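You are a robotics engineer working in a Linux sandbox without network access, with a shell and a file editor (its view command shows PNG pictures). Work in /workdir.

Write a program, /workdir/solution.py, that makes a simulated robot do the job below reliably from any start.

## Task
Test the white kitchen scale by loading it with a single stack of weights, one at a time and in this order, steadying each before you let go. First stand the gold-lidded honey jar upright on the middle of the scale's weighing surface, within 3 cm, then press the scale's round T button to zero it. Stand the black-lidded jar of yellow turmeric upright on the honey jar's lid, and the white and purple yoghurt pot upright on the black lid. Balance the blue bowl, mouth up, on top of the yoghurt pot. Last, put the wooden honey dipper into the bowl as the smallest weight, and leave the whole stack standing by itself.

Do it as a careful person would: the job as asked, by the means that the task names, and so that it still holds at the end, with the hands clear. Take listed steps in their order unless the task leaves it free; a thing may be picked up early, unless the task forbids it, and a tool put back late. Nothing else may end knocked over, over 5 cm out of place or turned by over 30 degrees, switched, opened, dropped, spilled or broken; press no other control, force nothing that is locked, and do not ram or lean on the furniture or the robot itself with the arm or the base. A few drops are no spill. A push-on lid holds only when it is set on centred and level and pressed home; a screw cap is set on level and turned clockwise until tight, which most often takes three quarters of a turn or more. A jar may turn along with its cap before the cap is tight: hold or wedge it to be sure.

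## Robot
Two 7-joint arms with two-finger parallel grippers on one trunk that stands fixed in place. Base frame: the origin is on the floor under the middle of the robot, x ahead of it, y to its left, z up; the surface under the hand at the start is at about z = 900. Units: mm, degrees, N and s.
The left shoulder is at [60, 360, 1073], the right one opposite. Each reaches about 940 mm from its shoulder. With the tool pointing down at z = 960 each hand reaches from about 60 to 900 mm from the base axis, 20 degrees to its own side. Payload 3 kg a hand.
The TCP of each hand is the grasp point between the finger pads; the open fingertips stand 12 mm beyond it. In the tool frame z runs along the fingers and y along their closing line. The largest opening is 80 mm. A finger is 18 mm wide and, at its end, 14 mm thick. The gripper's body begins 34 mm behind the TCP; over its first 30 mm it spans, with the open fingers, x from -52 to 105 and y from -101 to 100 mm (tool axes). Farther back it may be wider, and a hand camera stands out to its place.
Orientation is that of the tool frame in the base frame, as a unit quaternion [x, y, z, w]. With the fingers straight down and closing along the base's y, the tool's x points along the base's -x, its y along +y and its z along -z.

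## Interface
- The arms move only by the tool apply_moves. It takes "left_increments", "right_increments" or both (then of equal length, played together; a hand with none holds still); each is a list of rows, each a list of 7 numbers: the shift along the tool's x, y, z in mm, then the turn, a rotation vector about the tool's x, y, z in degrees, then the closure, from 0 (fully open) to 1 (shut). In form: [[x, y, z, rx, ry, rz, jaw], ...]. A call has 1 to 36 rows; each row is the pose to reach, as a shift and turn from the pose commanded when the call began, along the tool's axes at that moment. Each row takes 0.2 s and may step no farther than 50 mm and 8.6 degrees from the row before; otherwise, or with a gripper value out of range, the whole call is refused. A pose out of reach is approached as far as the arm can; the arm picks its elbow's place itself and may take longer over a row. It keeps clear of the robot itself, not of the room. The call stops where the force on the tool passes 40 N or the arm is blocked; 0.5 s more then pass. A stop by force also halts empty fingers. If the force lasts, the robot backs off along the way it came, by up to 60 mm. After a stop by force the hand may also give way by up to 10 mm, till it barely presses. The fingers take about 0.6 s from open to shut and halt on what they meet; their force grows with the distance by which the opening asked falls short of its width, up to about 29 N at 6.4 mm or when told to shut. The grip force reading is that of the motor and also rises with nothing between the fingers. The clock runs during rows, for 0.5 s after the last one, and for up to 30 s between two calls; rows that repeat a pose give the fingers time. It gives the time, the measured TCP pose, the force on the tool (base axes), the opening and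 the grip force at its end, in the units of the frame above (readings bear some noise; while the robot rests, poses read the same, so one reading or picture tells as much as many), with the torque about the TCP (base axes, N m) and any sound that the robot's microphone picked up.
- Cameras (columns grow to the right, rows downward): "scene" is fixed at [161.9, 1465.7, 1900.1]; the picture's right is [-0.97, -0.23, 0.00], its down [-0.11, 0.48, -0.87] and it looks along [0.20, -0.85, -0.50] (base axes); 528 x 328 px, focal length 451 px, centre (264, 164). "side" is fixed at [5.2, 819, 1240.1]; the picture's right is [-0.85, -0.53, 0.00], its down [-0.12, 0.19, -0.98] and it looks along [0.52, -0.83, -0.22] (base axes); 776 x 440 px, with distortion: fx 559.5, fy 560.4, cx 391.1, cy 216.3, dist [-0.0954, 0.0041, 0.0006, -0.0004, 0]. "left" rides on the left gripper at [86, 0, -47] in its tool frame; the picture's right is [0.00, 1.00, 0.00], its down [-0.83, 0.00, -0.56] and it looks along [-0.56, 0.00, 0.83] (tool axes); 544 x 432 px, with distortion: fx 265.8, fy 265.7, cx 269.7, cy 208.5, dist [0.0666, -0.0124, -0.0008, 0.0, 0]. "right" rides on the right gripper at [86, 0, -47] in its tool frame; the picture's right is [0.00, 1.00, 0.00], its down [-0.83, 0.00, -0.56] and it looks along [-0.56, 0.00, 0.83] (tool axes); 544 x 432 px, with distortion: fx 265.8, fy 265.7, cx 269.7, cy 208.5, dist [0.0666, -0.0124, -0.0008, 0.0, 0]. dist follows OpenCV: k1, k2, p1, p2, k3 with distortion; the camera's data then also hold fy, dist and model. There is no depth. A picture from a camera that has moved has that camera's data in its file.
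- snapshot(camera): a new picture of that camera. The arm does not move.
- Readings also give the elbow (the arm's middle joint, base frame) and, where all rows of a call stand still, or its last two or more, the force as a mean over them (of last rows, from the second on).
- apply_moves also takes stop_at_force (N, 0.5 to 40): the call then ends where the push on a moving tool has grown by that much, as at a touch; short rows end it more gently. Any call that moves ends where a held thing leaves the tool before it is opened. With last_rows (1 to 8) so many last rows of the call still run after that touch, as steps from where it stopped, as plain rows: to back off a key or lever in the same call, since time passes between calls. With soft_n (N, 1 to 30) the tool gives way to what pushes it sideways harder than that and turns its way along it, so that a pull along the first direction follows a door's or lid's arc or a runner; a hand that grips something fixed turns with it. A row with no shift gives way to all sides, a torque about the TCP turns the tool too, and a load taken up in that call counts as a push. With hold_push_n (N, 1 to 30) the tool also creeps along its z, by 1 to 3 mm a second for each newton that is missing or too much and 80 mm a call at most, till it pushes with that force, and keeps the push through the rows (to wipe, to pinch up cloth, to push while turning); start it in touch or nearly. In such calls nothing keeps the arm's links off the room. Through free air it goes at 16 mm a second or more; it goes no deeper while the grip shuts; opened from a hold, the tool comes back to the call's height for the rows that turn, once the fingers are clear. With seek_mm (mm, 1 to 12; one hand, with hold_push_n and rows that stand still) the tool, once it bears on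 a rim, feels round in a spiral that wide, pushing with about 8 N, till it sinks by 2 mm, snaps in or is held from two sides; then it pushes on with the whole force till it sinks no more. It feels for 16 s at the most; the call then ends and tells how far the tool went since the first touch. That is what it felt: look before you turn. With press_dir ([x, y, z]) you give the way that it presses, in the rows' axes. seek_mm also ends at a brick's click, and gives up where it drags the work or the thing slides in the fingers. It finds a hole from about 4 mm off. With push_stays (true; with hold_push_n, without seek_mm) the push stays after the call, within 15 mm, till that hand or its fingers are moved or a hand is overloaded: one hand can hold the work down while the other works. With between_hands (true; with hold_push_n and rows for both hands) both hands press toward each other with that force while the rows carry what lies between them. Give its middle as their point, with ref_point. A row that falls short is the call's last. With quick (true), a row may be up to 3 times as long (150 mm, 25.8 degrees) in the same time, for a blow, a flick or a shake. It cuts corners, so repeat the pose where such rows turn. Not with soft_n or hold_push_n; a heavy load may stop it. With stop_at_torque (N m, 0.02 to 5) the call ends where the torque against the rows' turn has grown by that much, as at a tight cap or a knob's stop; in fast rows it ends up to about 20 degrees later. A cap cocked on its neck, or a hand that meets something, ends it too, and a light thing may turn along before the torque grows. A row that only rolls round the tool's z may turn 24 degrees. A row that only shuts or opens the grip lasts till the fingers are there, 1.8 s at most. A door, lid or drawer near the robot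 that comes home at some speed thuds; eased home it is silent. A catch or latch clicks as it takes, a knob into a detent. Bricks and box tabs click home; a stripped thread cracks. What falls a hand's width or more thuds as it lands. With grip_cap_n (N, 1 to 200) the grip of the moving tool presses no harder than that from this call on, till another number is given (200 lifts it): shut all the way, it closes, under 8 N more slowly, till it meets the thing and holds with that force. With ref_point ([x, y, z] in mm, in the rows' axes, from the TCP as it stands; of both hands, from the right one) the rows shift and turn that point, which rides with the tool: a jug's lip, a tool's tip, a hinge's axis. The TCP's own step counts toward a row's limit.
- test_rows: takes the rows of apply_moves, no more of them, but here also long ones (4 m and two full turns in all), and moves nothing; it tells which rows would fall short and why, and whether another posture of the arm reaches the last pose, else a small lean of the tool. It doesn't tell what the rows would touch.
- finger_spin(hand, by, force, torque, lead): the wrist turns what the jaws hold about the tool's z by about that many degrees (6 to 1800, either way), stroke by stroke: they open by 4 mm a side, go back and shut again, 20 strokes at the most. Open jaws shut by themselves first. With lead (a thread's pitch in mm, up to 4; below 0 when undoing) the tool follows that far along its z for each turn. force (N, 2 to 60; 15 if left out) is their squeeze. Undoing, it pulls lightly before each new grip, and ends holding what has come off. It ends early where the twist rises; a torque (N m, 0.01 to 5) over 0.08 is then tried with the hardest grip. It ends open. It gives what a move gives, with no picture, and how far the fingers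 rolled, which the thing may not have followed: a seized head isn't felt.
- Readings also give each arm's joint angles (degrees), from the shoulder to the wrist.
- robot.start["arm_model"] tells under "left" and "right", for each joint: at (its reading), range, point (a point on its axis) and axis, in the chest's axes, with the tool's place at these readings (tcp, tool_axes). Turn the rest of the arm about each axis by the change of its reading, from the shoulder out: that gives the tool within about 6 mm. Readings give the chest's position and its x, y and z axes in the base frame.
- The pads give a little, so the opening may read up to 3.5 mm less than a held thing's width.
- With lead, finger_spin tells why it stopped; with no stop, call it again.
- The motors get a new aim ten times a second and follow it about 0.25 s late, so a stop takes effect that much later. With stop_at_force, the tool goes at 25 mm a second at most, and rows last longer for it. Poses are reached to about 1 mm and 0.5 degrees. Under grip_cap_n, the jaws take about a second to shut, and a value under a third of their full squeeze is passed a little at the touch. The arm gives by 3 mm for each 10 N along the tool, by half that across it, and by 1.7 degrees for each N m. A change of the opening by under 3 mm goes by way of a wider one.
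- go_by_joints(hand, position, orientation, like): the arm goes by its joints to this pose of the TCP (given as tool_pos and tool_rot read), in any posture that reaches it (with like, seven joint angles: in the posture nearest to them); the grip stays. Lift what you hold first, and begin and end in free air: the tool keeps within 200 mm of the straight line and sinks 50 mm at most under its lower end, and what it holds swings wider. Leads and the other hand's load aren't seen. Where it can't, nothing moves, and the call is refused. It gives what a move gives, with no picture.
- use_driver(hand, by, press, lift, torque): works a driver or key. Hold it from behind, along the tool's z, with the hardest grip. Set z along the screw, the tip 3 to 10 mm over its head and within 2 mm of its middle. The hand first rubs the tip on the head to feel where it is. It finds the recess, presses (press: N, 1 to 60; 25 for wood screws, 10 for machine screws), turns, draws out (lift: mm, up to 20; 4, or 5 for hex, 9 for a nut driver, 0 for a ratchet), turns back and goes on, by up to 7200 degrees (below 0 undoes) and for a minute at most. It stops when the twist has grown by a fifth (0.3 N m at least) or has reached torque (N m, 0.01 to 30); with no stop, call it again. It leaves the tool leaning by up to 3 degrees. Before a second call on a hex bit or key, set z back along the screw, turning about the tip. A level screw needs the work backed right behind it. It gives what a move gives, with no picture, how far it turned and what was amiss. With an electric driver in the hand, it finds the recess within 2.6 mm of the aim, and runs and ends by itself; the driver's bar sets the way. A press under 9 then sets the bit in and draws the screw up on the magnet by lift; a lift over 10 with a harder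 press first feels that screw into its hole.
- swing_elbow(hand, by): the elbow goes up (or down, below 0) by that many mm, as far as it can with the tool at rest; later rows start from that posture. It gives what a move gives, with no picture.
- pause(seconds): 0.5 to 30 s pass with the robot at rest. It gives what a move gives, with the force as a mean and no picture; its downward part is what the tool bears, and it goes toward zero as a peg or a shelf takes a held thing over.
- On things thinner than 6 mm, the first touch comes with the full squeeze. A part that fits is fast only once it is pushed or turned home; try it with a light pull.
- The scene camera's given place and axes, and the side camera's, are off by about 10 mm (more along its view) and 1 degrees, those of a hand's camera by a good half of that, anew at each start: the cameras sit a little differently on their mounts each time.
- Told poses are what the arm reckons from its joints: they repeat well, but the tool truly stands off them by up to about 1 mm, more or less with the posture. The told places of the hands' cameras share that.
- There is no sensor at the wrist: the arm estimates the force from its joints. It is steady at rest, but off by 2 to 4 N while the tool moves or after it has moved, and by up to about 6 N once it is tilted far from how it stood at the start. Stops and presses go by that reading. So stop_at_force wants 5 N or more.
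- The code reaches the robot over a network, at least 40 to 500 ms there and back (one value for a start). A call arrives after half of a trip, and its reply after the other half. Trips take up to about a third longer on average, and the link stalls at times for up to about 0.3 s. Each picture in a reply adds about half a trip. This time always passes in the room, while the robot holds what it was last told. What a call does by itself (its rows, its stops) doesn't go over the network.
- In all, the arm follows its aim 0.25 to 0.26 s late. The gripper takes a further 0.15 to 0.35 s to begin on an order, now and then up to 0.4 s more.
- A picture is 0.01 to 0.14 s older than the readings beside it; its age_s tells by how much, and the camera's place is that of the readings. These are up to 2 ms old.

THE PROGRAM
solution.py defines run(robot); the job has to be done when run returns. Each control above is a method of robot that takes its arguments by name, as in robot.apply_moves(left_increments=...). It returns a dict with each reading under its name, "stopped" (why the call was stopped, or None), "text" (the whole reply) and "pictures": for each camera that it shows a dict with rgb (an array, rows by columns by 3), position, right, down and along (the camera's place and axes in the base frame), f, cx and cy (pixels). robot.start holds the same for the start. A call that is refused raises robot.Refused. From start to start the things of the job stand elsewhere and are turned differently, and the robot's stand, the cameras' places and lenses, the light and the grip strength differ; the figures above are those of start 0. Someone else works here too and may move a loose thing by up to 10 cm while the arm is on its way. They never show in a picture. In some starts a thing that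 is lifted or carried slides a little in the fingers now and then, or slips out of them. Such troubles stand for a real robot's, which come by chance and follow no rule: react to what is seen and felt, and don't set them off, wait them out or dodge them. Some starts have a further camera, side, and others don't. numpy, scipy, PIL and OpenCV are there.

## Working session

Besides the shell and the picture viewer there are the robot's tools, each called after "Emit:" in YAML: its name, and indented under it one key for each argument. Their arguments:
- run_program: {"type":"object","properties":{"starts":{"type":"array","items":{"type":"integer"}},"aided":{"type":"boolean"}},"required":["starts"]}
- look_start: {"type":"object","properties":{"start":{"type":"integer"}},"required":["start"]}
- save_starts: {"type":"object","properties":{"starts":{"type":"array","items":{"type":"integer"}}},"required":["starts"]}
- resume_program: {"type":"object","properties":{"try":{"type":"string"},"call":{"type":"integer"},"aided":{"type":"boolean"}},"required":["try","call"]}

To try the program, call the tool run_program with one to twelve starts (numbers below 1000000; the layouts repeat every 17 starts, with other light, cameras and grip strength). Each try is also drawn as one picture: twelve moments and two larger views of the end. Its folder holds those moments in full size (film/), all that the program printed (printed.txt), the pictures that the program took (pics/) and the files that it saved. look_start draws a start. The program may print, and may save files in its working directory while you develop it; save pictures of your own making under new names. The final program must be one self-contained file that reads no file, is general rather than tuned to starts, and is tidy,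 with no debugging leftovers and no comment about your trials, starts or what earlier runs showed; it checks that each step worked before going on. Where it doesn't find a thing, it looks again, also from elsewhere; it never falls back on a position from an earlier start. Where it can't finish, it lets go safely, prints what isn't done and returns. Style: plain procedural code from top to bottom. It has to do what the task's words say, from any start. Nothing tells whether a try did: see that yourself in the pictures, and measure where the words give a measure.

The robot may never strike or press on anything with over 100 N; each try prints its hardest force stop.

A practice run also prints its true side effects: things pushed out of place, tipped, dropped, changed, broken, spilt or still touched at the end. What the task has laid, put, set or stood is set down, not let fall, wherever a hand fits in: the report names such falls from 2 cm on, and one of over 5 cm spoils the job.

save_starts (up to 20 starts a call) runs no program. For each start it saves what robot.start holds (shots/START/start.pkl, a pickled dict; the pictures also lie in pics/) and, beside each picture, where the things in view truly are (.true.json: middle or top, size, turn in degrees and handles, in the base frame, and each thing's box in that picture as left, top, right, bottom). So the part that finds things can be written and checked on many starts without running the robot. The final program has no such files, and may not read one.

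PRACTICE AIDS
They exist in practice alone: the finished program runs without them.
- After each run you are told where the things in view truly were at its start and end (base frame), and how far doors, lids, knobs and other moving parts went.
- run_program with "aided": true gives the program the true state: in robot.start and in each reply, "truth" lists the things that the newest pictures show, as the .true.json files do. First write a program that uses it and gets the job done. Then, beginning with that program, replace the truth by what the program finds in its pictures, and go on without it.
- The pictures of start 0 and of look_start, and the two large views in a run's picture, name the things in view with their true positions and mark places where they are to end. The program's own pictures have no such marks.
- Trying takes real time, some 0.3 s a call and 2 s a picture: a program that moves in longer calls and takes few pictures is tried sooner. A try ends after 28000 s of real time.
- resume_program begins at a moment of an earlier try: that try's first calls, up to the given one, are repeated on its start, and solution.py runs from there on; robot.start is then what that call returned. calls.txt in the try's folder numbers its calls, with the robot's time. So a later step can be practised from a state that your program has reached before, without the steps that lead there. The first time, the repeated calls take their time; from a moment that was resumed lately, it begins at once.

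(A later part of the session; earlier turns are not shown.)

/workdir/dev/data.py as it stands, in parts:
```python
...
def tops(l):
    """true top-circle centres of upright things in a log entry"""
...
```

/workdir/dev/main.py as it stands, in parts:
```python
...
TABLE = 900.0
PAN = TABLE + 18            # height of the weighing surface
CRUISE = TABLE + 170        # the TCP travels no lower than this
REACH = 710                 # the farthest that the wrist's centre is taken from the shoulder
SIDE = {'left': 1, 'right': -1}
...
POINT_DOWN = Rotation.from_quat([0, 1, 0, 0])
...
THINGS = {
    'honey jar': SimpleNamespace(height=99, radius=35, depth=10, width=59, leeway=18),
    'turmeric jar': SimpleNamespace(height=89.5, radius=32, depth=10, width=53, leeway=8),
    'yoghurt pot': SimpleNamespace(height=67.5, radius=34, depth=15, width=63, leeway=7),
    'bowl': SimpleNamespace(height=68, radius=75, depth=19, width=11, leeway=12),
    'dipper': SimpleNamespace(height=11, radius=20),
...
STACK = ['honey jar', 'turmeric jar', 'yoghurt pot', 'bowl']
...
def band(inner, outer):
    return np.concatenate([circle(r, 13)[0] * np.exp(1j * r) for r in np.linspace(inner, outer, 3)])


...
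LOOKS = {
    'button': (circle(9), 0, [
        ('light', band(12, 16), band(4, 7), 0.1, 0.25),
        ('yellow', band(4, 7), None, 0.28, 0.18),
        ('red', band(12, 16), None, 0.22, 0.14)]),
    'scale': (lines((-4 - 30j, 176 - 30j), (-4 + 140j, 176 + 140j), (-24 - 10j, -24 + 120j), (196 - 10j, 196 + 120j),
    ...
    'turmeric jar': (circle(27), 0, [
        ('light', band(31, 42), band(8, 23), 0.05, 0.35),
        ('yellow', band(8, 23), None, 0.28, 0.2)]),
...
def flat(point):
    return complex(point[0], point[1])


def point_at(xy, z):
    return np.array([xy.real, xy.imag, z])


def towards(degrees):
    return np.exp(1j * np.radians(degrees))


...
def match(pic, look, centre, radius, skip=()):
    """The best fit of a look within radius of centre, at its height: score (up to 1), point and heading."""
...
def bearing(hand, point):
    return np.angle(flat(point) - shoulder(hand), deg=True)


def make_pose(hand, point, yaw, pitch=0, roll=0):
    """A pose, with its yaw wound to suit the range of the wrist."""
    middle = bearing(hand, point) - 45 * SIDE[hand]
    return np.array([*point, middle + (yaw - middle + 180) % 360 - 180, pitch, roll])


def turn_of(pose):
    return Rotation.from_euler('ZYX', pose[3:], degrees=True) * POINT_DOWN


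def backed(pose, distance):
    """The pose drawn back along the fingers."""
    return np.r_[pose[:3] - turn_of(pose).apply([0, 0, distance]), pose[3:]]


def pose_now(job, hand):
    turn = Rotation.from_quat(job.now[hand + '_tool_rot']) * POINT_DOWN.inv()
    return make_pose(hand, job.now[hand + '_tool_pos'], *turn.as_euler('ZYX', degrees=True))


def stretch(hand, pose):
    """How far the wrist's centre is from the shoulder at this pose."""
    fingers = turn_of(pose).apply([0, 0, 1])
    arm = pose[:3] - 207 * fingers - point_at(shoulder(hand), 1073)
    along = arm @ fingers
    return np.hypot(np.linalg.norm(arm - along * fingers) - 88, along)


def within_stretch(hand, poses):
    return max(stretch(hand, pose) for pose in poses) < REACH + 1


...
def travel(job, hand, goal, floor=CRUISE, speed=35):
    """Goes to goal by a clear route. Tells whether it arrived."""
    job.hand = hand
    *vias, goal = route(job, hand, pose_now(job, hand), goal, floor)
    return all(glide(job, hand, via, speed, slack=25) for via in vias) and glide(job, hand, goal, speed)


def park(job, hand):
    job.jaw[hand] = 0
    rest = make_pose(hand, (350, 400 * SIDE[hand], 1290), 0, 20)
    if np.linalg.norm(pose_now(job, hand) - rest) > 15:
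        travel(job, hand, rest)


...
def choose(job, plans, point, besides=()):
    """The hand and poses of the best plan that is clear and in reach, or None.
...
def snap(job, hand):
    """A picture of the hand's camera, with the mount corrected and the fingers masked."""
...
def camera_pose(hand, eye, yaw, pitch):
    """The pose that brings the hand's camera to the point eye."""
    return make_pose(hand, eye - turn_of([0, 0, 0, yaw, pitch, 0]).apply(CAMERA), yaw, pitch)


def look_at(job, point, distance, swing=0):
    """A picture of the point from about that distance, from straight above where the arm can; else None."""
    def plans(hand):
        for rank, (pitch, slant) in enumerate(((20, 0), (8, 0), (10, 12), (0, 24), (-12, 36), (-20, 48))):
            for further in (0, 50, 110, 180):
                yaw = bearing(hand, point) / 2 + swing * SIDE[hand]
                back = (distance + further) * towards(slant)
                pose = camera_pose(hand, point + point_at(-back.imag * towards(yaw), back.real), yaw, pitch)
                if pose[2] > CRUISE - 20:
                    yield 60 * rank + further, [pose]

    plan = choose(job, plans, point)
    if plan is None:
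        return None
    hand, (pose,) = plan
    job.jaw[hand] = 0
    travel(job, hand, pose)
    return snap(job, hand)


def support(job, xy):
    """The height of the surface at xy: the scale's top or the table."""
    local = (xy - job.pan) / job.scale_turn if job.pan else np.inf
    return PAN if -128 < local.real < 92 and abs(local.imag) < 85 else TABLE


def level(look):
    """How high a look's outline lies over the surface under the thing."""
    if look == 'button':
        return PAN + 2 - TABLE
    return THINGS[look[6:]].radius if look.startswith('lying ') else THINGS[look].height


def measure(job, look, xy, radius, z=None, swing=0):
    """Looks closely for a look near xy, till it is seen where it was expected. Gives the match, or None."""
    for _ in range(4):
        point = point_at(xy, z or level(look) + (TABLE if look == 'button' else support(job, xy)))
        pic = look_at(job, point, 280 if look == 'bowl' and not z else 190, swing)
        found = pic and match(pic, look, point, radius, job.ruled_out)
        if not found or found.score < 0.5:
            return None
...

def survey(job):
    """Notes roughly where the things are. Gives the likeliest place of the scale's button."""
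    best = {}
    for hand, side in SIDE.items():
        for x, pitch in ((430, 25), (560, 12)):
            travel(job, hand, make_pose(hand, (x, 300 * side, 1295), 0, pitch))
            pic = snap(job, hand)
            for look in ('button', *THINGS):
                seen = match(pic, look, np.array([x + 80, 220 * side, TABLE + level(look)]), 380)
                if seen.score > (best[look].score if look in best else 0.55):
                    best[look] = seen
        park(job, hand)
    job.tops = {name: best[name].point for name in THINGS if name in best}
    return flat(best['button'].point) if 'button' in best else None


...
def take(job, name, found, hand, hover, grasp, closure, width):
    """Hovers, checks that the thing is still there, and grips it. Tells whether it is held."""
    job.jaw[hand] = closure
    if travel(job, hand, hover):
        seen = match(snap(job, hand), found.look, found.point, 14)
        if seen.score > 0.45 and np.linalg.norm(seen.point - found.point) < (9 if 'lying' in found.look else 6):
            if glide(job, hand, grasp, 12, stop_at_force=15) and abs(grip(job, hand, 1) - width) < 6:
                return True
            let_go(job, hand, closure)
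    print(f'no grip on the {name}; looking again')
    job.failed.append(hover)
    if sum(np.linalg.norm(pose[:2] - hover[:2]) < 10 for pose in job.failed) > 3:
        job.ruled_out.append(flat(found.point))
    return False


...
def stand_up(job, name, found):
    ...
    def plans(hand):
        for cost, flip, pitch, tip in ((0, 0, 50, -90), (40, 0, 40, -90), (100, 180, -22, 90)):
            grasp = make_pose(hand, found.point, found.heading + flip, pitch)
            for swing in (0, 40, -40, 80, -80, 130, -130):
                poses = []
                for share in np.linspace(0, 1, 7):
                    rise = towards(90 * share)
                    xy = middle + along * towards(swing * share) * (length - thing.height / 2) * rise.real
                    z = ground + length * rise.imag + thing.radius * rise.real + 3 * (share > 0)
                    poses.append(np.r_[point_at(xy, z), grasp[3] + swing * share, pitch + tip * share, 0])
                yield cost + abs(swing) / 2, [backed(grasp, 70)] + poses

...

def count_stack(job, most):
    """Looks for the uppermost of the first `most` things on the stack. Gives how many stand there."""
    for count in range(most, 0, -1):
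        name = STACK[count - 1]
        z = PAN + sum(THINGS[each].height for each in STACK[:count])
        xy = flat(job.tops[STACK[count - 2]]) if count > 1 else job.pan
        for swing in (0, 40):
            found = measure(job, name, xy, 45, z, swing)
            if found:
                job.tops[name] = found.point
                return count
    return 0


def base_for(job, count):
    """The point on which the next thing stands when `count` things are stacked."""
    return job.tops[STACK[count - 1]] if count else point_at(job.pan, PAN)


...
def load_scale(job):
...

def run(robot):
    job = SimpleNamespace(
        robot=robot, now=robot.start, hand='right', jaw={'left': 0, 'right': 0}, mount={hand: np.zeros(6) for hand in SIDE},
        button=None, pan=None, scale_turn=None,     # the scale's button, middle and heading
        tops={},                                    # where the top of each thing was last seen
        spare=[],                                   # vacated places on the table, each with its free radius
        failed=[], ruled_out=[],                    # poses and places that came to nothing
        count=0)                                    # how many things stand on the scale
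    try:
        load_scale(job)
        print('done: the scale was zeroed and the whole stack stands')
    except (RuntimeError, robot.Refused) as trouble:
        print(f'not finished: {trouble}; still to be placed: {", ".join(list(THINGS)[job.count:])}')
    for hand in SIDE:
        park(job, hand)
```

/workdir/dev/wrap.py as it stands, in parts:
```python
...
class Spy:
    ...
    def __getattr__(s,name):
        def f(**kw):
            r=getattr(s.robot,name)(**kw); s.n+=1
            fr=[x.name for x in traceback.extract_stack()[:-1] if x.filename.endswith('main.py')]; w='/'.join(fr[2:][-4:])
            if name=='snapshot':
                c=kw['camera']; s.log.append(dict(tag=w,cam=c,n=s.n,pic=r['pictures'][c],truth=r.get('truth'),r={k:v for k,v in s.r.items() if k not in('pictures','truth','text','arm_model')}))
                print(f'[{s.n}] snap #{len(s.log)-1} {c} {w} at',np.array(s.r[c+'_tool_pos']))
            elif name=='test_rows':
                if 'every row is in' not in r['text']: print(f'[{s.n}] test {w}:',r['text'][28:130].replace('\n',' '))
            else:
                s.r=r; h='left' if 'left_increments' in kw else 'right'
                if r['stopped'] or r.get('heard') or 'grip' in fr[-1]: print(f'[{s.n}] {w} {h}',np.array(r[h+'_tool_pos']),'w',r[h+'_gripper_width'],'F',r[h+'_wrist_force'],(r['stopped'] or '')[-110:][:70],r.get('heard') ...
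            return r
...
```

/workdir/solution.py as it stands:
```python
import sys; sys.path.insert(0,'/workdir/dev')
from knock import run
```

```bash
cd /workdir; python3 - <<'E'
s=open('dev/main.py').read()
def rep(a,b,n=1):
    global s
    assert s.count(a)==n,(a,s.count(a)); s=s.replace(a,b)
rep("band(31, 42), band(8, 23), 0.05, 0.35)","band(31, 42), band(8, 23), 0.03, 0.3)")
a=s.index('def look_at'); b=s.index('def survey')
s=s[:a]+'''def look_at(job, point, distance, swing=0):
    """A picture of the point from about that distance, or None.

    It is taken from straight above where the arm can; with a swing, at a slant from that side, against glare.
    """
    def plans(hand):
        for rank, (pitch, slant) in enumerate(((20, 0), (8, 0), (10, 12), (0, 24), (-12, 36), (-20, 48))):
            for further in (0, 50, 110, 180):
                yaw = bearing(hand, point) / 2 + swing * SIDE[hand]
                back = (distance + further) * towards(slant)
                pose = camera_pose(hand, point + point_at(-back.imag * towards(yaw), back.real), yaw, pitch)
                if pose[2] > CRUISE - 20:
                    yield 60 * rank + further + 300 * (swing != 0 and slant == 0), [pose]

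    plan = choose(job, plans, point)
    if plan is None:
        return None
    hand, (pose,) = plan
    job.jaw[hand] = 0
    travel(job, hand, pose)
    return snap(job, hand)


def support(job, xy):
    """The height of the surface at xy: the scale's top or the table."""
    local = (xy - job.pan) / job.scale_turn if job.pan else np.inf
    return PAN if -128 < local.real < 92 and abs(local.imag) < 85 else TABLE


def lying(look):
    return look.startswith('lying ')


def level(look):
    """How high a look's outline lies over the surface under the thing."""
    if look == 'button':
        return PAN + 2 - TABLE
    return THINGS[look.removeprefix('lying ')].radius if lying(look) else THINGS[look].height


def best_match(pic, looks, xy, radius, ground, skip):
    """The best fit of any of the looks; a lying one has to fit a little better."""
    matches = [match(pic, look, point_at(xy, ground + level(look)), radius, skip) for look in looks]
    for found in matches:
        found.score -= 0.06 * lying(found.look)
    return max(matches, key=lambda found: found.score)


def measure(job, looks, xy, radius, ground=None):
    """Looks closely near xy, till a thing is seen well where it was expected. Gives the match, or None."""
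    swings, look = [0, 40], looks[0]
    for _ in range(5):
        under = ground or (TABLE if look == 'button' else support(job, xy))
        distance = 280 if look == 'bowl' and not ground else 190
        pic = look_at(job, point_at(xy, under + level(look)), distance, swings[0])
        found = pic and best_match(pic, looks, xy, radius, under, job.ruled_out)
        if found and found.score > 0.5 and abs(flat(found.point) - xy) > 15:
            xy, look = flat(found.point), found.look
        elif found and found.score > 0.62:
            return found
        elif swings.pop(0):
            break
    return None


def search(job, looks, hint=None):
    """Yields closely measured matches: round the hint first, then from all over the table."""
    stands = [(x + 1j * y, 420) for x in (430, 680) for y in (-280, 280)]
    stands += [(x + 1j * y, 280) for x in (400, 600, 800) for y in (0, -250, 250)]
    if hint is not None:
        found = measure(job, looks, hint, 130)
        if found:
            yield found
        stands = [(hint, 330)] + sorted(stands, key=lambda stand: abs(stand[0] - hint) - 2 * stand[1])
    for xy, distance in stands:
        pic = look_at(job, point_at(xy, TABLE), distance)
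        skip = list(job.ruled_out)
        for _ in range(2 if pic else 0):
            seen = best_match(pic, looks, xy, 0.9 * distance, TABLE, skip)
            if seen.score < 0.45:
                break
            skip.append(flat(seen.point))
            found = measure(job, looks, skip[-1], 70)
            if found:
                yield found


def locate(job, name):
    """Finds a thing that is not on the stack, standing or lying."""
    looks = [look for look in (name, 'lying ' + name) if look in LOOKS]
    found = next(search(job, looks, flat(job.tops[name]) if name in job.tops else None), None)
    if found is None:
        raise RuntimeError(f'the {name} was not found')
    job.tops[name] = found.point
    return found


'''+s[b:]
rep("(9 if 'lying' in found.look else 6)","(12 if lying(found.look) else 6)")
a=s.index('def count_stack'); b=s.index('def base_for')
s=s[:a]+'''def count_stack(job, most):
    """Looks for the uppermost of the first `most` things on the stack. Gives how many stand there."""
    for count in range(most, 0, -1):
        base = base_for(job, count - 1)
        found = measure(job, [STACK[count - 1]], flat(base), 45, base[2])
        if found:
            job.tops[found.look] = found.point
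            return count
    return 0


'''+s[b:]
open('dev/main.py','w').write(s)
E
python3 --version
echo "import sys; sys.path.insert(0,'/workdir/dev')
from wrap import run" > solution.py; for r in runs/017*; do echo $r; tail -n 2 $r/calls.txt; done
```

```text
Python 3.13.15
runs/017_start104
156 301.6 s snapshot
157 304.2 s apply_moves
runs/017_start120
165 238.5 s snapshot
166 241.4 s apply_moves
runs/017_start130
156 255.3 s snapshot
157 258.4 s apply_moves
runs/017_start139
163 249.2 s snapshot
164 251.4 s apply_moves
```

Emit:
resume_program:
  try: "runs/017_start120"
  call: 166
  aided: true

```text
start 120: the program ran to its end; ended at 818 s after 777 calls; force stops 2, the hardest at 53 N; side effects: turmeric jar tipped; yoghurt tipped; picture: runs/018_start120/film.png
truly, at the start (base frame, mm): honey jar middle [337.0, -388.0, 948.0], turned 175.0 degrees; kitchen scale pan top [488.0, 50.0, 918.0], turned -90.0 degrees; turmeric jar middle [617.0, 196.0, 943.0], turned -144.0 degrees; lid middle [337.0, -388.0, 992.0], turned 175.0 degrees; yoghurt pot middle [369.0, 286.0, 934.0], turned -123.0 degrees; black jar lid middle [617.0, 196.0, 982.0], turned -144.0 degrees; cereal bowl middle [550.0, -183.0, 934.0], turned -90.0 degrees; honey dipper middle [827.0, -98.0, 908.0], turned -132.0 degrees; glass mug middle [698.0, -450.0, 961.0], turned -125.0 degrees; tea strainer middle [565.0, -450.0, 924.0], turned 82.0 degrees; lid middle [920.0, -440.0, 1085.0], turned -100.0 degrees; cooktop plus key middle [578.0, 476.0, 958.0], slid to -0.0 (shut 0.0, open 2.0); wooden spoon middle [680.0, 365.0, 908.0], turned 2.0 degrees; cooktop minus key middle [578.0, 527.0, 958.0], slid to -0.0 (shut 0.0, open 2.0); glass milk bottle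 middle [920.0, -440.0, 994.0], turned -100.0 degrees; glass mug middle [790.0, 38.0, 969.0], turned -90.0 degrees
truly, at the end (base frame, mm): honey jar middle [488.0, 49.0, 966.0], turned 175.0 degrees; kitchen scale pan top [488.0, 50.0, 918.0], turned -90.0 degrees; kitchen scale tare button middle [384.0, -5.0, 919.0], slid to -0.0 (shut 0.0, open 2.0); turmeric jar middle [604.0, 217.0, 932.0], turned -145.0 degrees; lid middle [488.0, 49.0, 1010.0], turned 175.0 degrees; yoghurt pot middle [392.0, 259.0, 929.0], turned -139.0 degrees; black jar lid middle [582.0, 249.0, 932.0], turned -145.0 degrees; cereal bowl middle [550.0, -183.0, 934.0], turned -90.0 degrees; honey dipper middle [827.0, -98.0, 908.0], turned -132.0 degrees; tea strainer middle [565.0, -450.0, 924.0], turned 82.0 degrees; cooktop plus key middle [578.0, 476.0, 958.0], slid to -0.0 (shut 0.0, open 2.0); teaspoon middle [350.0, -600.0, 907.0], turned -90.0 degrees
truly, parts that move: cooktop plus key slides from 0 (shut) to 2 (open) mm: -0 at the start, -0 to -0 on the way, -0 at the end; cooktop minus key slides from 0 (shut) to 2 (open) mm: -0 at the start, -0 to -0 on the way, -0 at the end; top drawer unit drawer slides from 0 (shut) to 475 (open) mm: 0 at the start, 0 to 0 on the way, 0 at the end; tea cupboard drawer slides from 0 (shut) to 475 (open) mm: 0 at the start, 0 to 0 on the way, 0 at the end; cooktop power key slides from 0 (shut) to 2 (open) mm: -0 at the start, -0 to -0 on the way, -0 at the end; second drawer unit drawer slides from 0 (shut) to 475 (open) mm: 0 at the start, 0 to 0 on the way, 0 at the end; kitchen scale tare button slides from 0 (shut) to 2 (open) mm: -0 at the start, -0 to 1.6 on the way, -0 at the end
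```

```bash
cd /workdir; r=$(ls -d runs/* | tail -1); echo $r; grep -v "calibrate\|  button" $r/out.txt | cut -c1-200 | head -150
```

```text
runs/018_start120
[2] snap #0 left survey/snap at [ 429.2  299.5 1294.9]
[4] snap #1 left survey/snap at [ 560.   299.1 1295.2]
[7] snap #2 right survey/snap at [ 429.6 -299.6 1294.4]
[9] snap #3 right survey/snap at [ 560.4 -299.4 1295.4]
[13] snap #4 right search/measure/look_at/snap at [ 445.7   10.7 1085.6]
[16] snap #5 right search/measure/look_at/snap at [ 434.7   25.2 1086.6]
[19] snap #6 right find_scale/see_scale/look_at/snap at [ 435.3   25.4 1106.4]
      scale 0.89 [374.6  -1.  918. ] -0 
[48] snap #19 right find_scale/see_scale/look_at/snap at [ 443.8   20.4 1106.5]
      scale 0.92 [384.   -4.7 918. ] -0 
[51] snap #20 right locate/search/look_at/snap at [ 494.3 -273.4 1246.5]
      honey jar 0.00 [ 429.7 -283.3  999. ]  err [70.7 36.7] tilt 90
      lying honey jar 0.75 [ 355.  -323.8  935. ] 72 err [-4.  -3.8] tilt 90
[54] snap #21 right search/measure/look_at/snap at [ 420.  -319.7 1115.1]
      honey jar 0.00 [ 353.4 -320.5  999. ]  err [-5.6 -0.5] tilt 90
      lying honey jar 0.86 [ 358.2 -320.9  935. ] 72 err [-0.8 -0.9] tilt 90
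the honey jar lies on its side; standing it up
[58] snap #22 right add_to_stack/stand_up/take/snap at [ 375.  -269.3  980.5]
      lying honey jar 0.73 [ 354.3 -328.2  935. ] 73 err [-4.7 -8.2] tilt 90
[60] add_to_stack/stand_up/take/grip right [ 357.9 -320.8  934.5] w 58.0 F [1.3, 0.4, -0.4]  
[68] add_to_stack/stand_up/touch_down/glide right [ 344.8 -362.2  995.1] w 58.0 F [0.4, 0.9, -5.9] l changed by as much as was asked; the commanded pose now lies on the  
[69] add_to_stack/stand_up/touch_down/glide right [ 345.  -361.8  995.1] w 58.0 F [0.5, 2.2, -5.7] l changed by as much as was asked; the commanded pose now lies on the  
[70] add_to_stack/stand_up/let_go/grip right [ 345.1 -361.8  995.1] w 80.1 F [0.5, 1.5, -3.2]  
[75] snap #23 right search/measure/look_at/snap at [ 410.1 -361.5 1115.7]
      honey jar 0.93 [ 349.1 -356.   999. ]  err [ 0.1 -1. ]
      lying honey jar 0.19 [ 344.5 -381.5  935. ] 101 err [ -4.5 -26.5]
[79] snap #24 right add_to_stack/stack_on/take/snap at [ 348.4 -355.9 1039.1]
      honey jar 0.81 [ 350.5 -354.   999. ]  err [1.5 1. ]
[81] add_to_stack/stack_on/take/grip right [ 349.1 -356.1  989.6] w 58.5 F [-0.8, -0.5, -1.2]  
[85] stack_on/set_down/touch_down/glide right [ 488.8   49.1 1007. ] w 58.5 F [0.8, 0.1, -5.7] l changed by as much as was asked; the commanded pose now lies on the  
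[88] add_to_stack/stack_on/let_go/grip right [ 488.8   48.4 1007. ] w 80.1 F [1.5, 1.0, -1.1]  
[93] snap #25 right count_stack/measure/look_at/snap at [ 547.8   72.  1134.1]
      honey jar 0.93 [ 489.2   48.3 1017. ]  err [ 1.2 -0.7]
[96] snap #26 right add_to_stack/see_scale/look_at/snap at [ 444.6   20.4 1106. ]
      scale 0.84 [383.7  -5.5 918. ] -0 
the honey jar stands 0.6 mm off centre
[98] add_to_stack/zero_scale/grip right [ 444.6   20.5 1106. ] w 0.0 F [2.0, 0.5, -0.7]  
[101] add_to_stack/zero_scale/touch_down/glide right [384.3  -5.8 930.8] w 0.0 F [0.1, -0.4, 2.0] l changed by as much as was asked; the commanded pose now lies on the  click
[106] snap #27 right zero_scale/see_scale/look_at/snap at [ 443.8   20.6 1106.7]
      scale 0.84 [383.9  -5.2 918. ] -0 
[110] snap #28 left search/measure/look_at/snap at [ 622.7  231.7 1105.7]
      turmeric jar 0.31 [598.6 132.6 989.5]  err [  16.6 -116.4] tilt 90
      lying turmeric jar 0.85 [584.4 248.2 932. ] 125 err [ 2.4 -0.8] tilt 90
[113] snap #29 left search/measure/look_at/snap at [ 649.3  241.6 1098.2]
      turmeric jar 0.26 [619.2 144.8 989.5]  err [  37.2 -104.2] tilt 90
      lying turmeric jar 0.81 [583.8 248.2 932. ] 125 err [ 1.8 -0.8] tilt 90
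the turmeric jar lies on its side; standing it up
[116] SHORT left [ 552.9  292.1 1070.  -234.9   50.     0. ] -> [ 552.8  292.8 1070.2  124.8   50.    -0.4]
no grip on the turmeric jar; looking again
[117] test measure/look_at/choose/in_reach: row 1, 2, 3, 4, 5, 6 (row 1: joint 2, 7 at its end (1 is at the shoulder); short by 2.0 mm and 3.0 deg
[118] test measure/look_at/choose/in_reach: row 2, 3, 4, 5, 6 (row 2: joint 2, 7 at its end (1 is at the shoulder); short by 24.0 mm and 25.0 degr
[119] test measure/look_at/choose/in_reach: row 2, 3, 4, 5, 6 (row 2: joint 2, 7 at its end (1 is at the shoulder); short by 22.0 mm and 24.0 degr
[120] test measure/look_at/choose/in_reach: row 2, 3, 4, 5, 6 (row 2: joint 2, 7 at its end (1 is at the shoulder); short by 31.0 mm and 24.0 degr
[121] test measure/look_at/choose/in_reach: row 2, 3, 4, 5, 6 (row 2: joint 2, 7 at its end (1 is at the shoulder); short by 26.0 mm and 24.0 degr
[122] test measure/look_at/choose/in_reach: row 2, 3, 4, 5, 6 (row 2: joint 2, 7 at its end (1 is at the shoulder); short by 16.0 mm and 24.0 degr
[123] test measure/look_at/choose/in_reach: row 2, 3, 4, 5, 6 (row 2: joint 2, 7 at its end (1 is at the shoulder); short by 33.0 mm and 23.0 degr
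[124] test measure/look_at/choose/in_reach: row 2, 3, 4, 5, 6 (row 2: joint 2, 7 at its end (1 is at the shoulder); short by 19.0 mm and 24.0 degr
[125] test measure/look_at/choose/in_reach: row 2, 3, 4, 5, 6 (row 2: joint 2, 7 at its end (1 is at the shoulder); short by 11.0 mm and 24.0 degr
[126] test measure/look_at/choose/in_reach: row 2, 3, 4, 5, 6 (row 2: joint 2, 7 at its end (1 is at the shoulder); short by 26.0 mm and 23.0 degr
[127] test measure/look_at/choose/in_reach: row 2, 3, 4, 5, 6 (row 2: joint 2, 7 at its end (1 is at the shoulder); short by 16.0 mm and 24.0 degr
[128] test measure/look_at/choose/in_reach: row 2, 3, 4, 5, 6 (row 2: joint 2, 7 at its end (1 is at the shoulder); short by 9.0 mm and 24.0 degre
[129] test measure/look_at/choose/in_reach: row 2, 3, 4, 5, 6 (row 2: joint 2, 7 at its end (1 is at the shoulder); short by 24.0 mm and 24.0 degr
[130] test measure/look_at/choose/in_reach: row 2, 3, 4, 5, 6 (row 2: joint 2, 7 at its end (1 is at the shoulder); short by 14.0 mm and 23.0 degr
[131] test measure/look_at/choose/in_reach: row 2, 3, 4, 5, 6 (row 2: joint 2, 7 at its end (1 is at the shoulder); short by 37.0 mm and 23.0 degr
[132] test measure/look_at/choose/in_reach: row 2, 3, 4, 5, 6 (row 2: joint 2, 7 at its end (1 is at the shoulder); short by 7.0 mm and 23.0 degre
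[133] test measure/look_at/choose/in_reach: row 2, 3, 4, 5, 6 (row 2: joint 2, 7 at its end (1 is at the shoulder); short by 21.0 mm and 22.0 degr
[134] test measure/look_at/choose/in_reach: row 2, 3, 4, 5, 6 (row 2: joint 2, 7 at its end (1 is at the shoulder); short by 12.0 mm and 22.0 degr
[135] test measure/look_at/choose/in_reach: row 2, 3, 4, 5, 6 (row 2: joint 2, 7 at its end (1 is at the shoulder); short by 33.0 mm and 23.0 degr
[136] test measure/look_at/choose/in_reach: row 2, 3, 4, 5, 6 (row 2: joint 2, 7 at its end (1 is at the shoulder); short by 20.0 mm and 21.0 degr
[137] test measure/look_at/choose/in_reach: row 2, 3, 4, 5, 6 (row 2: joint 2, 7 at its end (1 is at the shoulder); short by 30.0 mm and 21.0 degr
[138] test measure/look_at/choose/in_reach: row 2, 3, 4, 5, 6 (row 2: joint 2, 7 at its end (1 is at the shoulder); short by 29.0 mm and 20.0 degr
[139] SHORT left [ 350.  400. 1290.    0.   20.    0.] -> [ 521.1  307.5 1104.5  106.7   45.    -0. ]
[141] SHORT right [ 567.6  240.8 1115.1   24.6  -12.     0. ] -> [ 566.8  243.9 1120.9   27.4  -16.5    1.8]
[142] snap #30 right search/measure/look_at/snap at [ 566.8  243.9 1120.9]
      turmeric jar 0.43 [542.8 360.5 989.5]  err [-39.2 111.5] tilt 90
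      lying turmeric jar 0.60 [586.9 249.7 932. ] 124 err [4.9 0.7] tilt 90
[145] test measure/look_at/choose/in_reach: row 1, 2, 3, 4, 5, 6 (row 1: joint 2, 7 at its end (1 is at the shoulder); short by 16.0 mm and 13.0 d
[146] test measure/look_at/choose/in_reach: row 1, 2, 3, 4, 5, 6 (row 1: joint 2, 7 at its end (1 is at the shoulder); short by 16.0 mm and 13.0 d
[147] test measure/look_at/choose/in_reach: row 1, 2, 3, 4, 5, 6 (row 1: joint 2, 7 at its end (1 is at the shoulder); short by 13.0 mm and 13.0 d
[148] test measure/look_at/choose/in_reach: row 1, 2, 3, 4, 5, 6 (row 1: joint 2, 7 at its end (1 is at the shoulder); short by 22.0 mm and 13.0 d
[149] test measure/look_at/choose/in_reach: row 1, 2, 3, 4, 5, 6 (row 1: joint 2, 7 at its end (1 is at the shoulder); short by 14.0 mm and 13.0 d
[150] test measure/look_at/choose/in_reach: row 1, 2, 3, 4, 5, 6 (row 1: joint 2, 7 at its end (1 is at the shoulder); short by 12.0 mm and 14.0 d
[151] test measure/look_at/choose/in_reach: row 1, 2, 3, 4, 5, 6 (row 1: joint 2, 7 at its end (1 is at the shoulder); short by 19.0 mm and 13.0 d
[152] test measure/look_at/choose/in_reach: row 1, 2, 3, 4, 5, 6 (row 1: joint 2, 7 at its end (1 is at the shoulder); short by 14.0 mm and 14.0 d
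[153] test measure/look_at/choose/in_reach: row 1, 2, 3, 4, 5, 6 (row 1: joint 2, 7 at its end (1 is at the shoulder); short by 18.0 mm and 12.0 d
[154] test measure/look_at/choose/in_reach: row 1, 2, 3, 4, 5, 6 (row 1: joint 2, 7 at its end (1 is at the shoulder); short by 30.0 mm and 13.0 d
[155] test measure/look_at/choose/in_reach: row 1, 2, 3, 4, 5, 6 (row 1: joint 2, 7 at its end (1 is at the shoulder); short by 11.0 mm and 14.0 d
[156] test measure/look_at/choose/in_reach: row 1, 2, 3, 4, 5, 6 (row 1: joint 2, 7 at its end (1 is at the shoulder); short by 20.0 mm and 12.0 d
[157] test measure/look_at/choose/in_reach: row 1, 2, 3, 4, 5, 6 (row 1: joint 2, 7 at its end (1 is at the shoulder); short by 16.0 mm and 12.0 d
[158] test measure/look_at/choose/in_reach: row 1, 2, 3, 4, 5, 6 (row 1: joint 2, 7 at its end (1 is at the shoulder); short by 14.0 mm and 14.0 d
[159] test measure/look_at/choose/in_reach: row 1, 2, 3, 4, 5, 6 (row 1: joint 2, 7 at its end (1 is at the shoulder); short by 20.0 mm and 13.0 d
[160] test measure/look_at/choose/in_reach: row 1, 2, 3, 4, 5, 6 (row 1: joint 2, 7 at its end (1 is at the shoulder); short by 23.0 mm and 11.0 d
[161] test measure/look_at/choose/in_reach: row 1, 2, 3, 4, 5, 6 (row 1: joint 2, 7 at its end (1 is at the shoulder); short by 25.0 mm and 12.0 d
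[162] test measure/look_at/choose/in_reach: row 1, 2, 3, 4, 5, 6 (row 1: joint 2, 7 at its end (1 is at the shoulder); short by 22.0 mm and 13.0 d
[163] test measure/look_at/choose/in_reach: row 1, 2, 3, 4, 5, 6 (row 1: joint 2, 7 at its end (1 is at the shoulder); short by 15.0 mm and 11.0 d
[164] test measure/look_at/choose/in_reach: row 1, 2, 3, 4, 5, 6 (row 1: joint 2, 7 at its end (1 is at the shoulder); short by 24.0 mm and 12.0 d
[165] test measure/look_at/choose/in_reach: row 1, 2, 3, 4, 5, 6 (row 1: joint 2, 7 at its end (1 is at the shoulder); short by 27.0 mm and 13.0 d
[166] test measure/look_at/choose/in_reach: row 1, 2, 3, 4, 5, 6 (row 1: joint 2, 7 at its end (1 is at the shoulder); short by 33.0 mm and 12.0 d
[167] test measure/look_at/choose/in_reach: row 1, 2, 3, 4, 5, 6 (row 1: joint 2, 7 at its end (1 is at the shoulder); short by 16.0 mm and 8.0 de
[168] test measure/look_at/choose/in_reach: row 1, 2, 3, 4, 5, 6 (row 1: joint 2, 7 at its end (1 is at the shoulder); short by 35.0 mm and 13.0 d
[169] SHORT left [ 350.  400. 1290.    0.   20.    0.] -> [ 519.1  306.2 1107.6  105.8   44.3    0.1]
[171] measure/look_at/travel/glide right [ 526.4  196.9 1122.3] w 80.1 F [-1.6, 0.6, -3.3] 3 N (the readings are from after the stop) (hand on the other arm); th 
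[172] snap #31 right search/measure/look_at/snap at [ 526.4  196.9 1122.3]
      turmeric jar 0.50 [547.2 235.6 989.5]  err [-34.8 -13.4] tilt 90
      lying turmeric jar 0.56 [596.8 247.9 932. ] 124 err [14.8 -1.1] tilt 90
[173] SHORT right [ 350. -400. 1290.    0.   20.    0.] -> [ 346.  -398.3 1303.2   -0.9   20.1   -1.1]
[174] test search/look_at/choose/in_reach: row 1, 2, 3, 4, 5, 6 (row 1: joint 2, 7 at its end (1 is at the shoulder); short by 26.0 mm and 20.0 d
[175] test search/look_at/choose/in_reach: row 1, 2, 3, 4, 5, 6 (row 1: joint 2, 7 at its end (1 is at the shoulder); short by 29.0 mm and 20.0 d
[176] test search/look_at/choose/in_reach: row 1, 2, 3, 4, 5, 6 (row 1: joint 2, 7 at its end (1 is at the shoulder); short by 28.0 mm and 20.0 d
[177] test search/look_at/choose/in_reach: row 1, 2, 3, 4, 5, 6 (row 1: joint 2, 7 at its end (1 is at the shoulder); short by 32.0 mm and 20.0 d
[178] test search/look_at/choose/in_reach: row 1, 2, 3, 4, 5, 6 (row 1: joint 2, 7 at its end (1 is at the shoulder); short by 19.0 mm and 20.0 d
[179] test search/look_at/choose/in_reach: row 1, 2, 3, 4, 5, 6 (row 1: joint 2, 7 at its end (1 is at the shoulder); short by 39.0 mm and 20.0 d
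[180] test search/look_at/choose/in_reach: row 1, 2, 3, 4, 5, 6 (row 1: joint 2, 7 at its end (1 is at the shoulder); short by 23.0 mm and 20.0 d
[181] test search/look_at/choose/in_reach: row 1, 2, 3, 4, 5, 6 (row 1: joint 2, 7 at its end (1 is at the shoulder); short by 14.0 mm and 21.0 d
[182] test search/look_at/choose/in_reach: row 1, 2, 3, 4, 5, 6 (row 1: joint 2, 7 at its end (1 is at the shoulder); short by 30.0 mm and 20.0 d
[183] test search/look_at/choose/in_reach: row 1, 2, 3, 4, 5, 6 (row 1: joint 2, 7 at its end (1 is at the shoulder); short by 19.0 mm and 21.0 d
[184] test search/look_at/choose/in_reach: row 1, 2, 3, 4, 5, 6 (row 1: joint 2, 7 at its end (1 is at the shoulder); short by 14.0 mm and 21.0 d
[185] test search/look_at/choose/in_reach: row 1, 2, 3, 4, 5, 6 (row 1: joint 2, 7 at its end (1 is at the shoulder); short by 27.0 mm and 21.0 d
[186] test search/look_at/choose/in_reach: row 1, 2, 3, 4, 5, 6 (row 1: joint 2, 7 at its end (1 is at the shoulder); short by 20.0 mm and 21.0 d
[187] test search/look_at/choose/in_reach: row 1, 2, 3, 4, 5, 6 (row 1: joint 2, 7 at its end (1 is at the shoulder); short by 40.0 mm and 20.0 d
[188] test search/look_at/choose/in_reach: row 1, 2, 3, 4, 5, 6 (row 1: joint 2, 7 at its end (1 is at the shoulder); short by 18.0 mm and 22.0 d
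[189] test search/look_at/choose/in_reach: row 1, 2, 3, 4, 5, 6 (row 1: joint 2, 7 at its end (1 is at the shoulder); short by 28.0 mm and 21.0 d
[190] test search/look_at/choose/in_reach: row 1, 2, 3, 4, 5, 6 (row 1: joint 2, 7 at its end (1 is at the shoulder); short by 24.0 mm and 22.0 d
[191] test search/look_at/choose/in_reach: row 1, 2, 3, 4, 5, 6 (row 1: joint 2, 7 at its end (1 is at the shoulder); short by 38.0 mm and 21.0 d
[192] test search/look_at/choose/in_reach: row 1, 2, 3, 4, 5, 6 (row 1: joint 2, 7 at its end (1 is at the shoulder); short by 32.0 mm and 22.0 d
[193] test search/look_at/choose/in_reach: row 1, 2, 3, 4, 5, 6 (row 1: joint 2, 7 at its end (1 is at the shoulder); short by 39.0 mm and 21.0 d
[194] test search/look_at/choose/in_reach: row 1, 2, 3, 4, 5, 6 (row 1: joint 2, 7 at its end (1 is at the shoulder); short by 43.0 mm and 22.0 d
[195] SHORT left [ 350.  400. 1290.    0.   20.    0.] -> [ 526.2  322.8 1109.2  110.5   47.5    3.9]
[198] snap #32 right locate/search/look_at/snap at [ 491.2  207.  1139.5]
      turmeric jar 0.47 [524.4 364.1 989.5]  err [-57.6 115.1] tilt 90
      lying turmeric jar 0.56 [592.2 252.4 932. ] 124 err [10.2  3.4] tilt 90
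[200] test measure/look_at/choose/in_reach: row 1, 2, 3, 4, 5, 6 (row 1: joint 2, 7 at its end (1 is at the shoulder); short by 25.0 mm and 19.0 d
[201] test measure/look_at/choose/in_reach: row 1, 2, 3, 4, 5, 6 (row 1: joint 2, 7 at its end (1 is at the shoulder); short by 26.0 mm and 19.0 d
[202] test measure/look_at/choose/in_reach: row 1, 2, 3, 4, 5, 6 (row 1: joint 2, 7 at its end (1 is at the shoulder); short by 27.0 mm and 20.0 d
[203] test measure/look_at/choose/in_reach: row 1, 2, 3, 4, 5, 6 (row 1: joint 2, 7 at its end (1 is at the shoulder); short by 31.0 mm and 19.0 d
[204] test measure/look_at/choose/in_reach: row 1, 2, 3, 4, 5, 6 (row 1: joint 2, 7 at its end (1 is at the shoulder); short by 29.0 mm and 20.0 d
[205] test measure/look_at/choose/in_reach: row 1, 2, 3, 4, 5, 6 (row 1: joint 2, 7 at its end (1 is at the shoulder); short by 21.0 mm and 20.0 d
[206] test measure/look_at/choose/in_reach: row 1, 2, 3, 4, 5, 6 (row 1: joint 2, 7 at its end (1 is at the shoulder); short by 34.0 mm and 20.0 d
[207] test measure/look_at/choose/in_reach: row 1, 2, 3, 4, 5, 6 (row 1: joint 2, 7 at its end (1 is at the shoulder); short by 22.0 mm and 20.0 d
[208] test measure/look_at/choose/in_reach: row 1, 2, 3, 4, 5, 6 (row 1: joint 2, 7 at its end (1 is at the shoulder); short by 17.0 mm and 21.0 d
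[209] test measure/look_at/choose/in_reach: row 1, 2, 3, 4, 5, 6 (row 1: joint 2, 7 at its end (1 is at the shoulder); short by 26.0 mm and 20.0 d
[210] test measure/look_at/choose/in_reach: row 1, 2, 3, 4, 5, 6 (row 1: joint 2, 7 at its end (1 is at the shoulder); short by 17.0 mm and 21.0 d
[211] test measure/look_at/choose/in_reach: row 1, 2, 3, 4, 5, 6 (row 1: joint 2, 7 at its end (1 is at the shoulder); short by 14.0 mm and 21.0 d
[212] test measure/look_at/choose/in_reach: row 1, 2, 3, 4, 5, 6 (row 1: joint 2, 7 at its end (1 is at the shoulder); short by 22.0 mm and 21.0 d
[213] test measure/look_at/choose/in_reach: row 1, 2, 3, 4, 5, 6 (row 1: joint 2, 7 at its end (1 is at the shoulder); short by 14.0 mm and 21.0 d
[214] test measure/look_at/choose/in_reach: row 1, 2, 3, 4, 5, 6 (row 1: joint 2, 7 at its end (1 is at the shoulder); short by 34.0 mm and 20.0 d
[215] test measure/look_at/choose/in_reach: row 1, 2, 3, 4, 5, 6 (row 1: joint 2, 7 at its end (1 is at the shoulder); short by 12.0 mm and 22.0 d
[216] test measure/look_at/choose/in_reach: row 1, 2, 3, 4, 5, 6 (row 1: joint 2, 7 at its end (1 is at the shoulder); short by 19.0 mm and 21.0 d
[217] test measure/look_at/choose/in_reach: row 1, 2, 3, 4, 5, 6 (row 1: joint 2, 7 at its end (1 is at the shoulder); short by 12.0 mm and 22.0 d
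[218] test measure/look_at/choose/in_reach: row 1, 2, 3, 4, 5, 6 (row 1: joint 2, 7 at its end (1 is at the shoulder); short by 31.0 mm and 21.0 d
```

```bash
cd /workdir; python3 - <<'E'
s=open('dev/main.py').read()
def rep(a,b,n=1):
    global s
    assert s.count(a)==n,(a,s.count(a)); s=s.replace(a,b)
a=s.index('def make_pose'); b=s.index('def turn_of')
s=s[:a]+'''def wound(angle, near):
    return near + (angle - near + 180) % 360 - 180


def mid_yaw(hand, point):
    """The yaw at which the wrist is in the middle of its range."""
    return bearing(hand, point) - 45 * SIDE[hand]


def make_pose(hand, point, yaw, pitch=0, roll=0):
    return np.array([*point, wound(yaw, mid_yaw(hand, point)), pitch, roll])


'''+s[b:]
rep('''    turn = Rotation.from_quat(job.now[hand + '_tool_rot']) * POINT_DOWN.inv()
    return make_pose(hand, job.now[hand + '_tool_pos'], *turn.as_euler('ZYX', degrees=True))
''','''    turn = Rotation.from_quat(job.now[hand + '_tool_rot']) * POINT_DOWN.inv()
    yaw, pitch, roll = turn.as_euler('ZYX', degrees=True)
    job.yaw[hand] = wound(yaw, job.yaw[hand])
    return np.array([*job.now[hand + '_tool_pos'], job.yaw[hand], pitch, roll])
''')
rep('''def within_stretch(hand, poses):
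    return max(stretch(hand, pose) for pose in poses) < REACH + 1
''','''def within_range(hand, poses):
    return all(stretch(hand, pose) < REACH + 1 and abs(pose[3] - mid_yaw(hand, pose)) < 170 for pose in poses)
''')
s=s.replace('within_stretch','within_range')
rep('''    job.jaw[hand] = 0
    rest = make_pose(hand, (350, 400 * SIDE[hand], 1290), 0, 20)
    if np.linalg.norm(pose_now(job, hand) - rest) > 15:
        travel(job, hand, rest)
''','''    """Takes the open hand up and aside; an arm that doesn't get there goes by its joints."""
    job.jaw[hand] = 0
    rest = make_pose(hand, (350, 400 * SIDE[hand], 1290), 0, 20)
    if np.linalg.norm(pose_now(job, hand) - rest) > 30:
        travel(job, hand, rest)
    if np.linalg.norm(pose_now(job, hand) - rest) > 30:
        job.now = job.robot.go_by_joints(hand=hand, position=rest[:3].tolist(),
                                         orientation=turn_of(rest).as_quat().tolist(),
                                         like=list(job.robot.start[hand + '_joint angles']))
        job.yaw[hand] = 0
''')
rep("yield cost + abs(swing) / 2, [backed(grasp, 70)] + poses","yield cost + abs(swing) / 2 + 3 * max(0, twist - 130), [backed(grasp, 70)] + poses")
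rep("""            grasp = make_pose(hand, found.point, found.heading + flip, pitch)
""","""            grasp = make_pose(hand, found.point, found.heading + flip, pitch)
            twist = abs(grasp[3] - mid_yaw(hand, grasp))
""")
a=s.index('def run(robot)')
s=s[:a]+'''def run(robot):
    job = SimpleNamespace(
        robot=robot, now=robot.start, hand='right',     # the latest readings, and the hand last used
        jaw=dict.fromkeys(SIDE, 0), yaw=dict.fromkeys(SIDE, 0),
        mount={hand: np.zeros(6) for hand in SIDE},     # corrections of the cameras' places
        button=None, pan=None, scale_turn=None,         # the scale's button, middle and heading
        tops={},                                        # where the top of each thing was last seen
        spare=[],                                       # vacated places on the table, each with its free radius
        failed=[], ruled_out=[],                        # poses and places that came to nothing
        count=0)                                        # how many things stand on the scale
    try:
        load_scale(job)
        print('done: the scale was zeroed and the whole stack stands')
    except (RuntimeError, robot.Refused) as trouble:
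        print(f'not finished: {trouble}; still to be placed: {", ".join(list(THINGS)[job.count:])}')
    for hand in SIDE:
        try:
            park(job, hand)
        except robot.Refused:
            print(f'the {hand} arm could not be parked')
'''
open('dev/main.py','w').write(s)
w=open('dev/wrap.py').read()
w=w.replace("""                if 'every row is in' not in r['text']: print(""","""                s.bad=0 if 'every row is in' in r['text'] else s.bad+1
                if s.bad in (1,10,24): print(""").replace("s.T={}\n","s.T={}; s.bad=0\n").replace("test {w}:","test x{s.bad} {w}:")
w=w.replace("if r['stopped'] or r.get('heard') or 'grip' in fr[-1]:","if r['stopped'] or r.get('heard') or 'grip' in fr[-1] or name=='go_by_joints':")
w=w.replace("(r['stopped'] or '')[-110:][:70]","('touch' if 'changed by as much' in (r['stopped'] or '') else r['stopped'] or '')[:130]")
open('dev/wrap.py','w').write(w)
E
cat > dev/show.sh <<'E'
#!/bin/bash
# brief log of a run
grep -v "calibrate\|  button\|survey\|see_scale\|  scale " $1/out.txt | sed 's/add_to_stack\///; s/measure\/look_at\/snap at/m/; s/look_at\/snap at/l/' | cut -c1-190
E
chmod +x dev/show.sh
```

```text
(no output)
```

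Emit:
resume_program:
  try: "runs/017_start120"
  call: 166
  aided: true

```text
start 120: the program ran to its end; ended at 667 s after 327 calls; force stops 0; side effects: turmeric jar tipped; yoghurt tipped; picture: runs/019_start120/film.png
truly, at the start (base frame, mm): honey jar middle [337.0, -388.0, 948.0], turned 175.0 degrees; kitchen scale pan top [488.0, 50.0, 918.0], turned -90.0 degrees; turmeric jar middle [617.0, 196.0, 943.0], turned -144.0 degrees; lid middle [337.0, -388.0, 992.0], turned 175.0 degrees; yoghurt pot middle [369.0, 286.0, 934.0], turned -123.0 degrees; black jar lid middle [617.0, 196.0, 982.0], turned -144.0 degrees; cereal bowl middle [550.0, -183.0, 934.0], turned -90.0 degrees; honey dipper middle [827.0, -98.0, 908.0], turned -132.0 degrees; glass mug middle [698.0, -450.0, 961.0], turned -125.0 degrees; tea strainer middle [565.0, -450.0, 924.0], turned 82.0 degrees; lid middle [920.0, -440.0, 1085.0], turned -100.0 degrees; cooktop plus key middle [578.0, 476.0, 958.0], slid to -0.0 (shut 0.0, open 2.0); wooden spoon middle [680.0, 365.0, 908.0], turned 2.0 degrees; cooktop minus key middle [578.0, 527.0, 958.0], slid to -0.0 (shut 0.0, open 2.0); glass milk bottle middle [920.0, -440.0, 994.0], turned -100.0 degrees; glass mug middle [790.0, 38.0, 969.0], turned -90.0 degrees
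truly, at the end (base frame, mm): honey jar middle [487.0, 50.0, 966.0], turned 177.0 degrees; kitchen scale pan top [488.0, 50.0, 918.0], turned -90.0 degrees; kitchen scale tare button middle [384.0, -5.0, 919.0], slid to -0.0 (shut 0.0, open 2.0); turmeric jar middle [604.0, 217.0, 932.0], turned -145.0 degrees; lid middle [487.0, 50.0, 1010.0], turned 177.0 degrees; yoghurt pot middle [392.0, 259.0, 929.0], turned -139.0 degrees; black jar lid middle [582.0, 249.0, 932.0], turned -145.0 degrees; cereal bowl middle [550.0, -183.0, 934.0], turned -90.0 degrees; honey dipper middle [827.0, -98.0, 908.0], turned -132.0 degrees; cooktop plus key middle [578.0, 476.0, 958.0], slid to -0.0 (shut 0.0, open 2.0); cooktop minus key middle [578.0, 527.0, 958.0], slid to -0.0 (shut 0.0, open 2.0); tea strainer middle [565.0, -450.0, 924.0], turned 82.0 degrees; teaspoon middle [350.0, -600.0, 907.0], turned -90.0 degrees
truly, parts that move: cooktop plus key slides from 0 (shut) to 2 (open) mm: -0 at the start, -0 to -0 on the way, -0 at the end; cooktop minus key slides from 0 (shut) to 2 (open) mm: -0 at the start, -0 to -0 on the way, -0 at the end; kitchen scale tare button slides from 0 (shut) to 2 (open) mm: -0 at the start, -0 to 1.6 on the way, -0 at the end; top drawer unit drawer slides from 0 (shut) to 475 (open) mm: 0 at the start, 0 to 0 on the way, 0 at the end; tea cupboard drawer slides from 0 (shut) to 475 (open) mm: 0 at the start, 0 to 0 on the way, 0 at the end; second drawer unit drawer slides from 0 (shut) to 475 (open) mm: 0 at the start, 0 to 0 on the way, 0 at the end
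```

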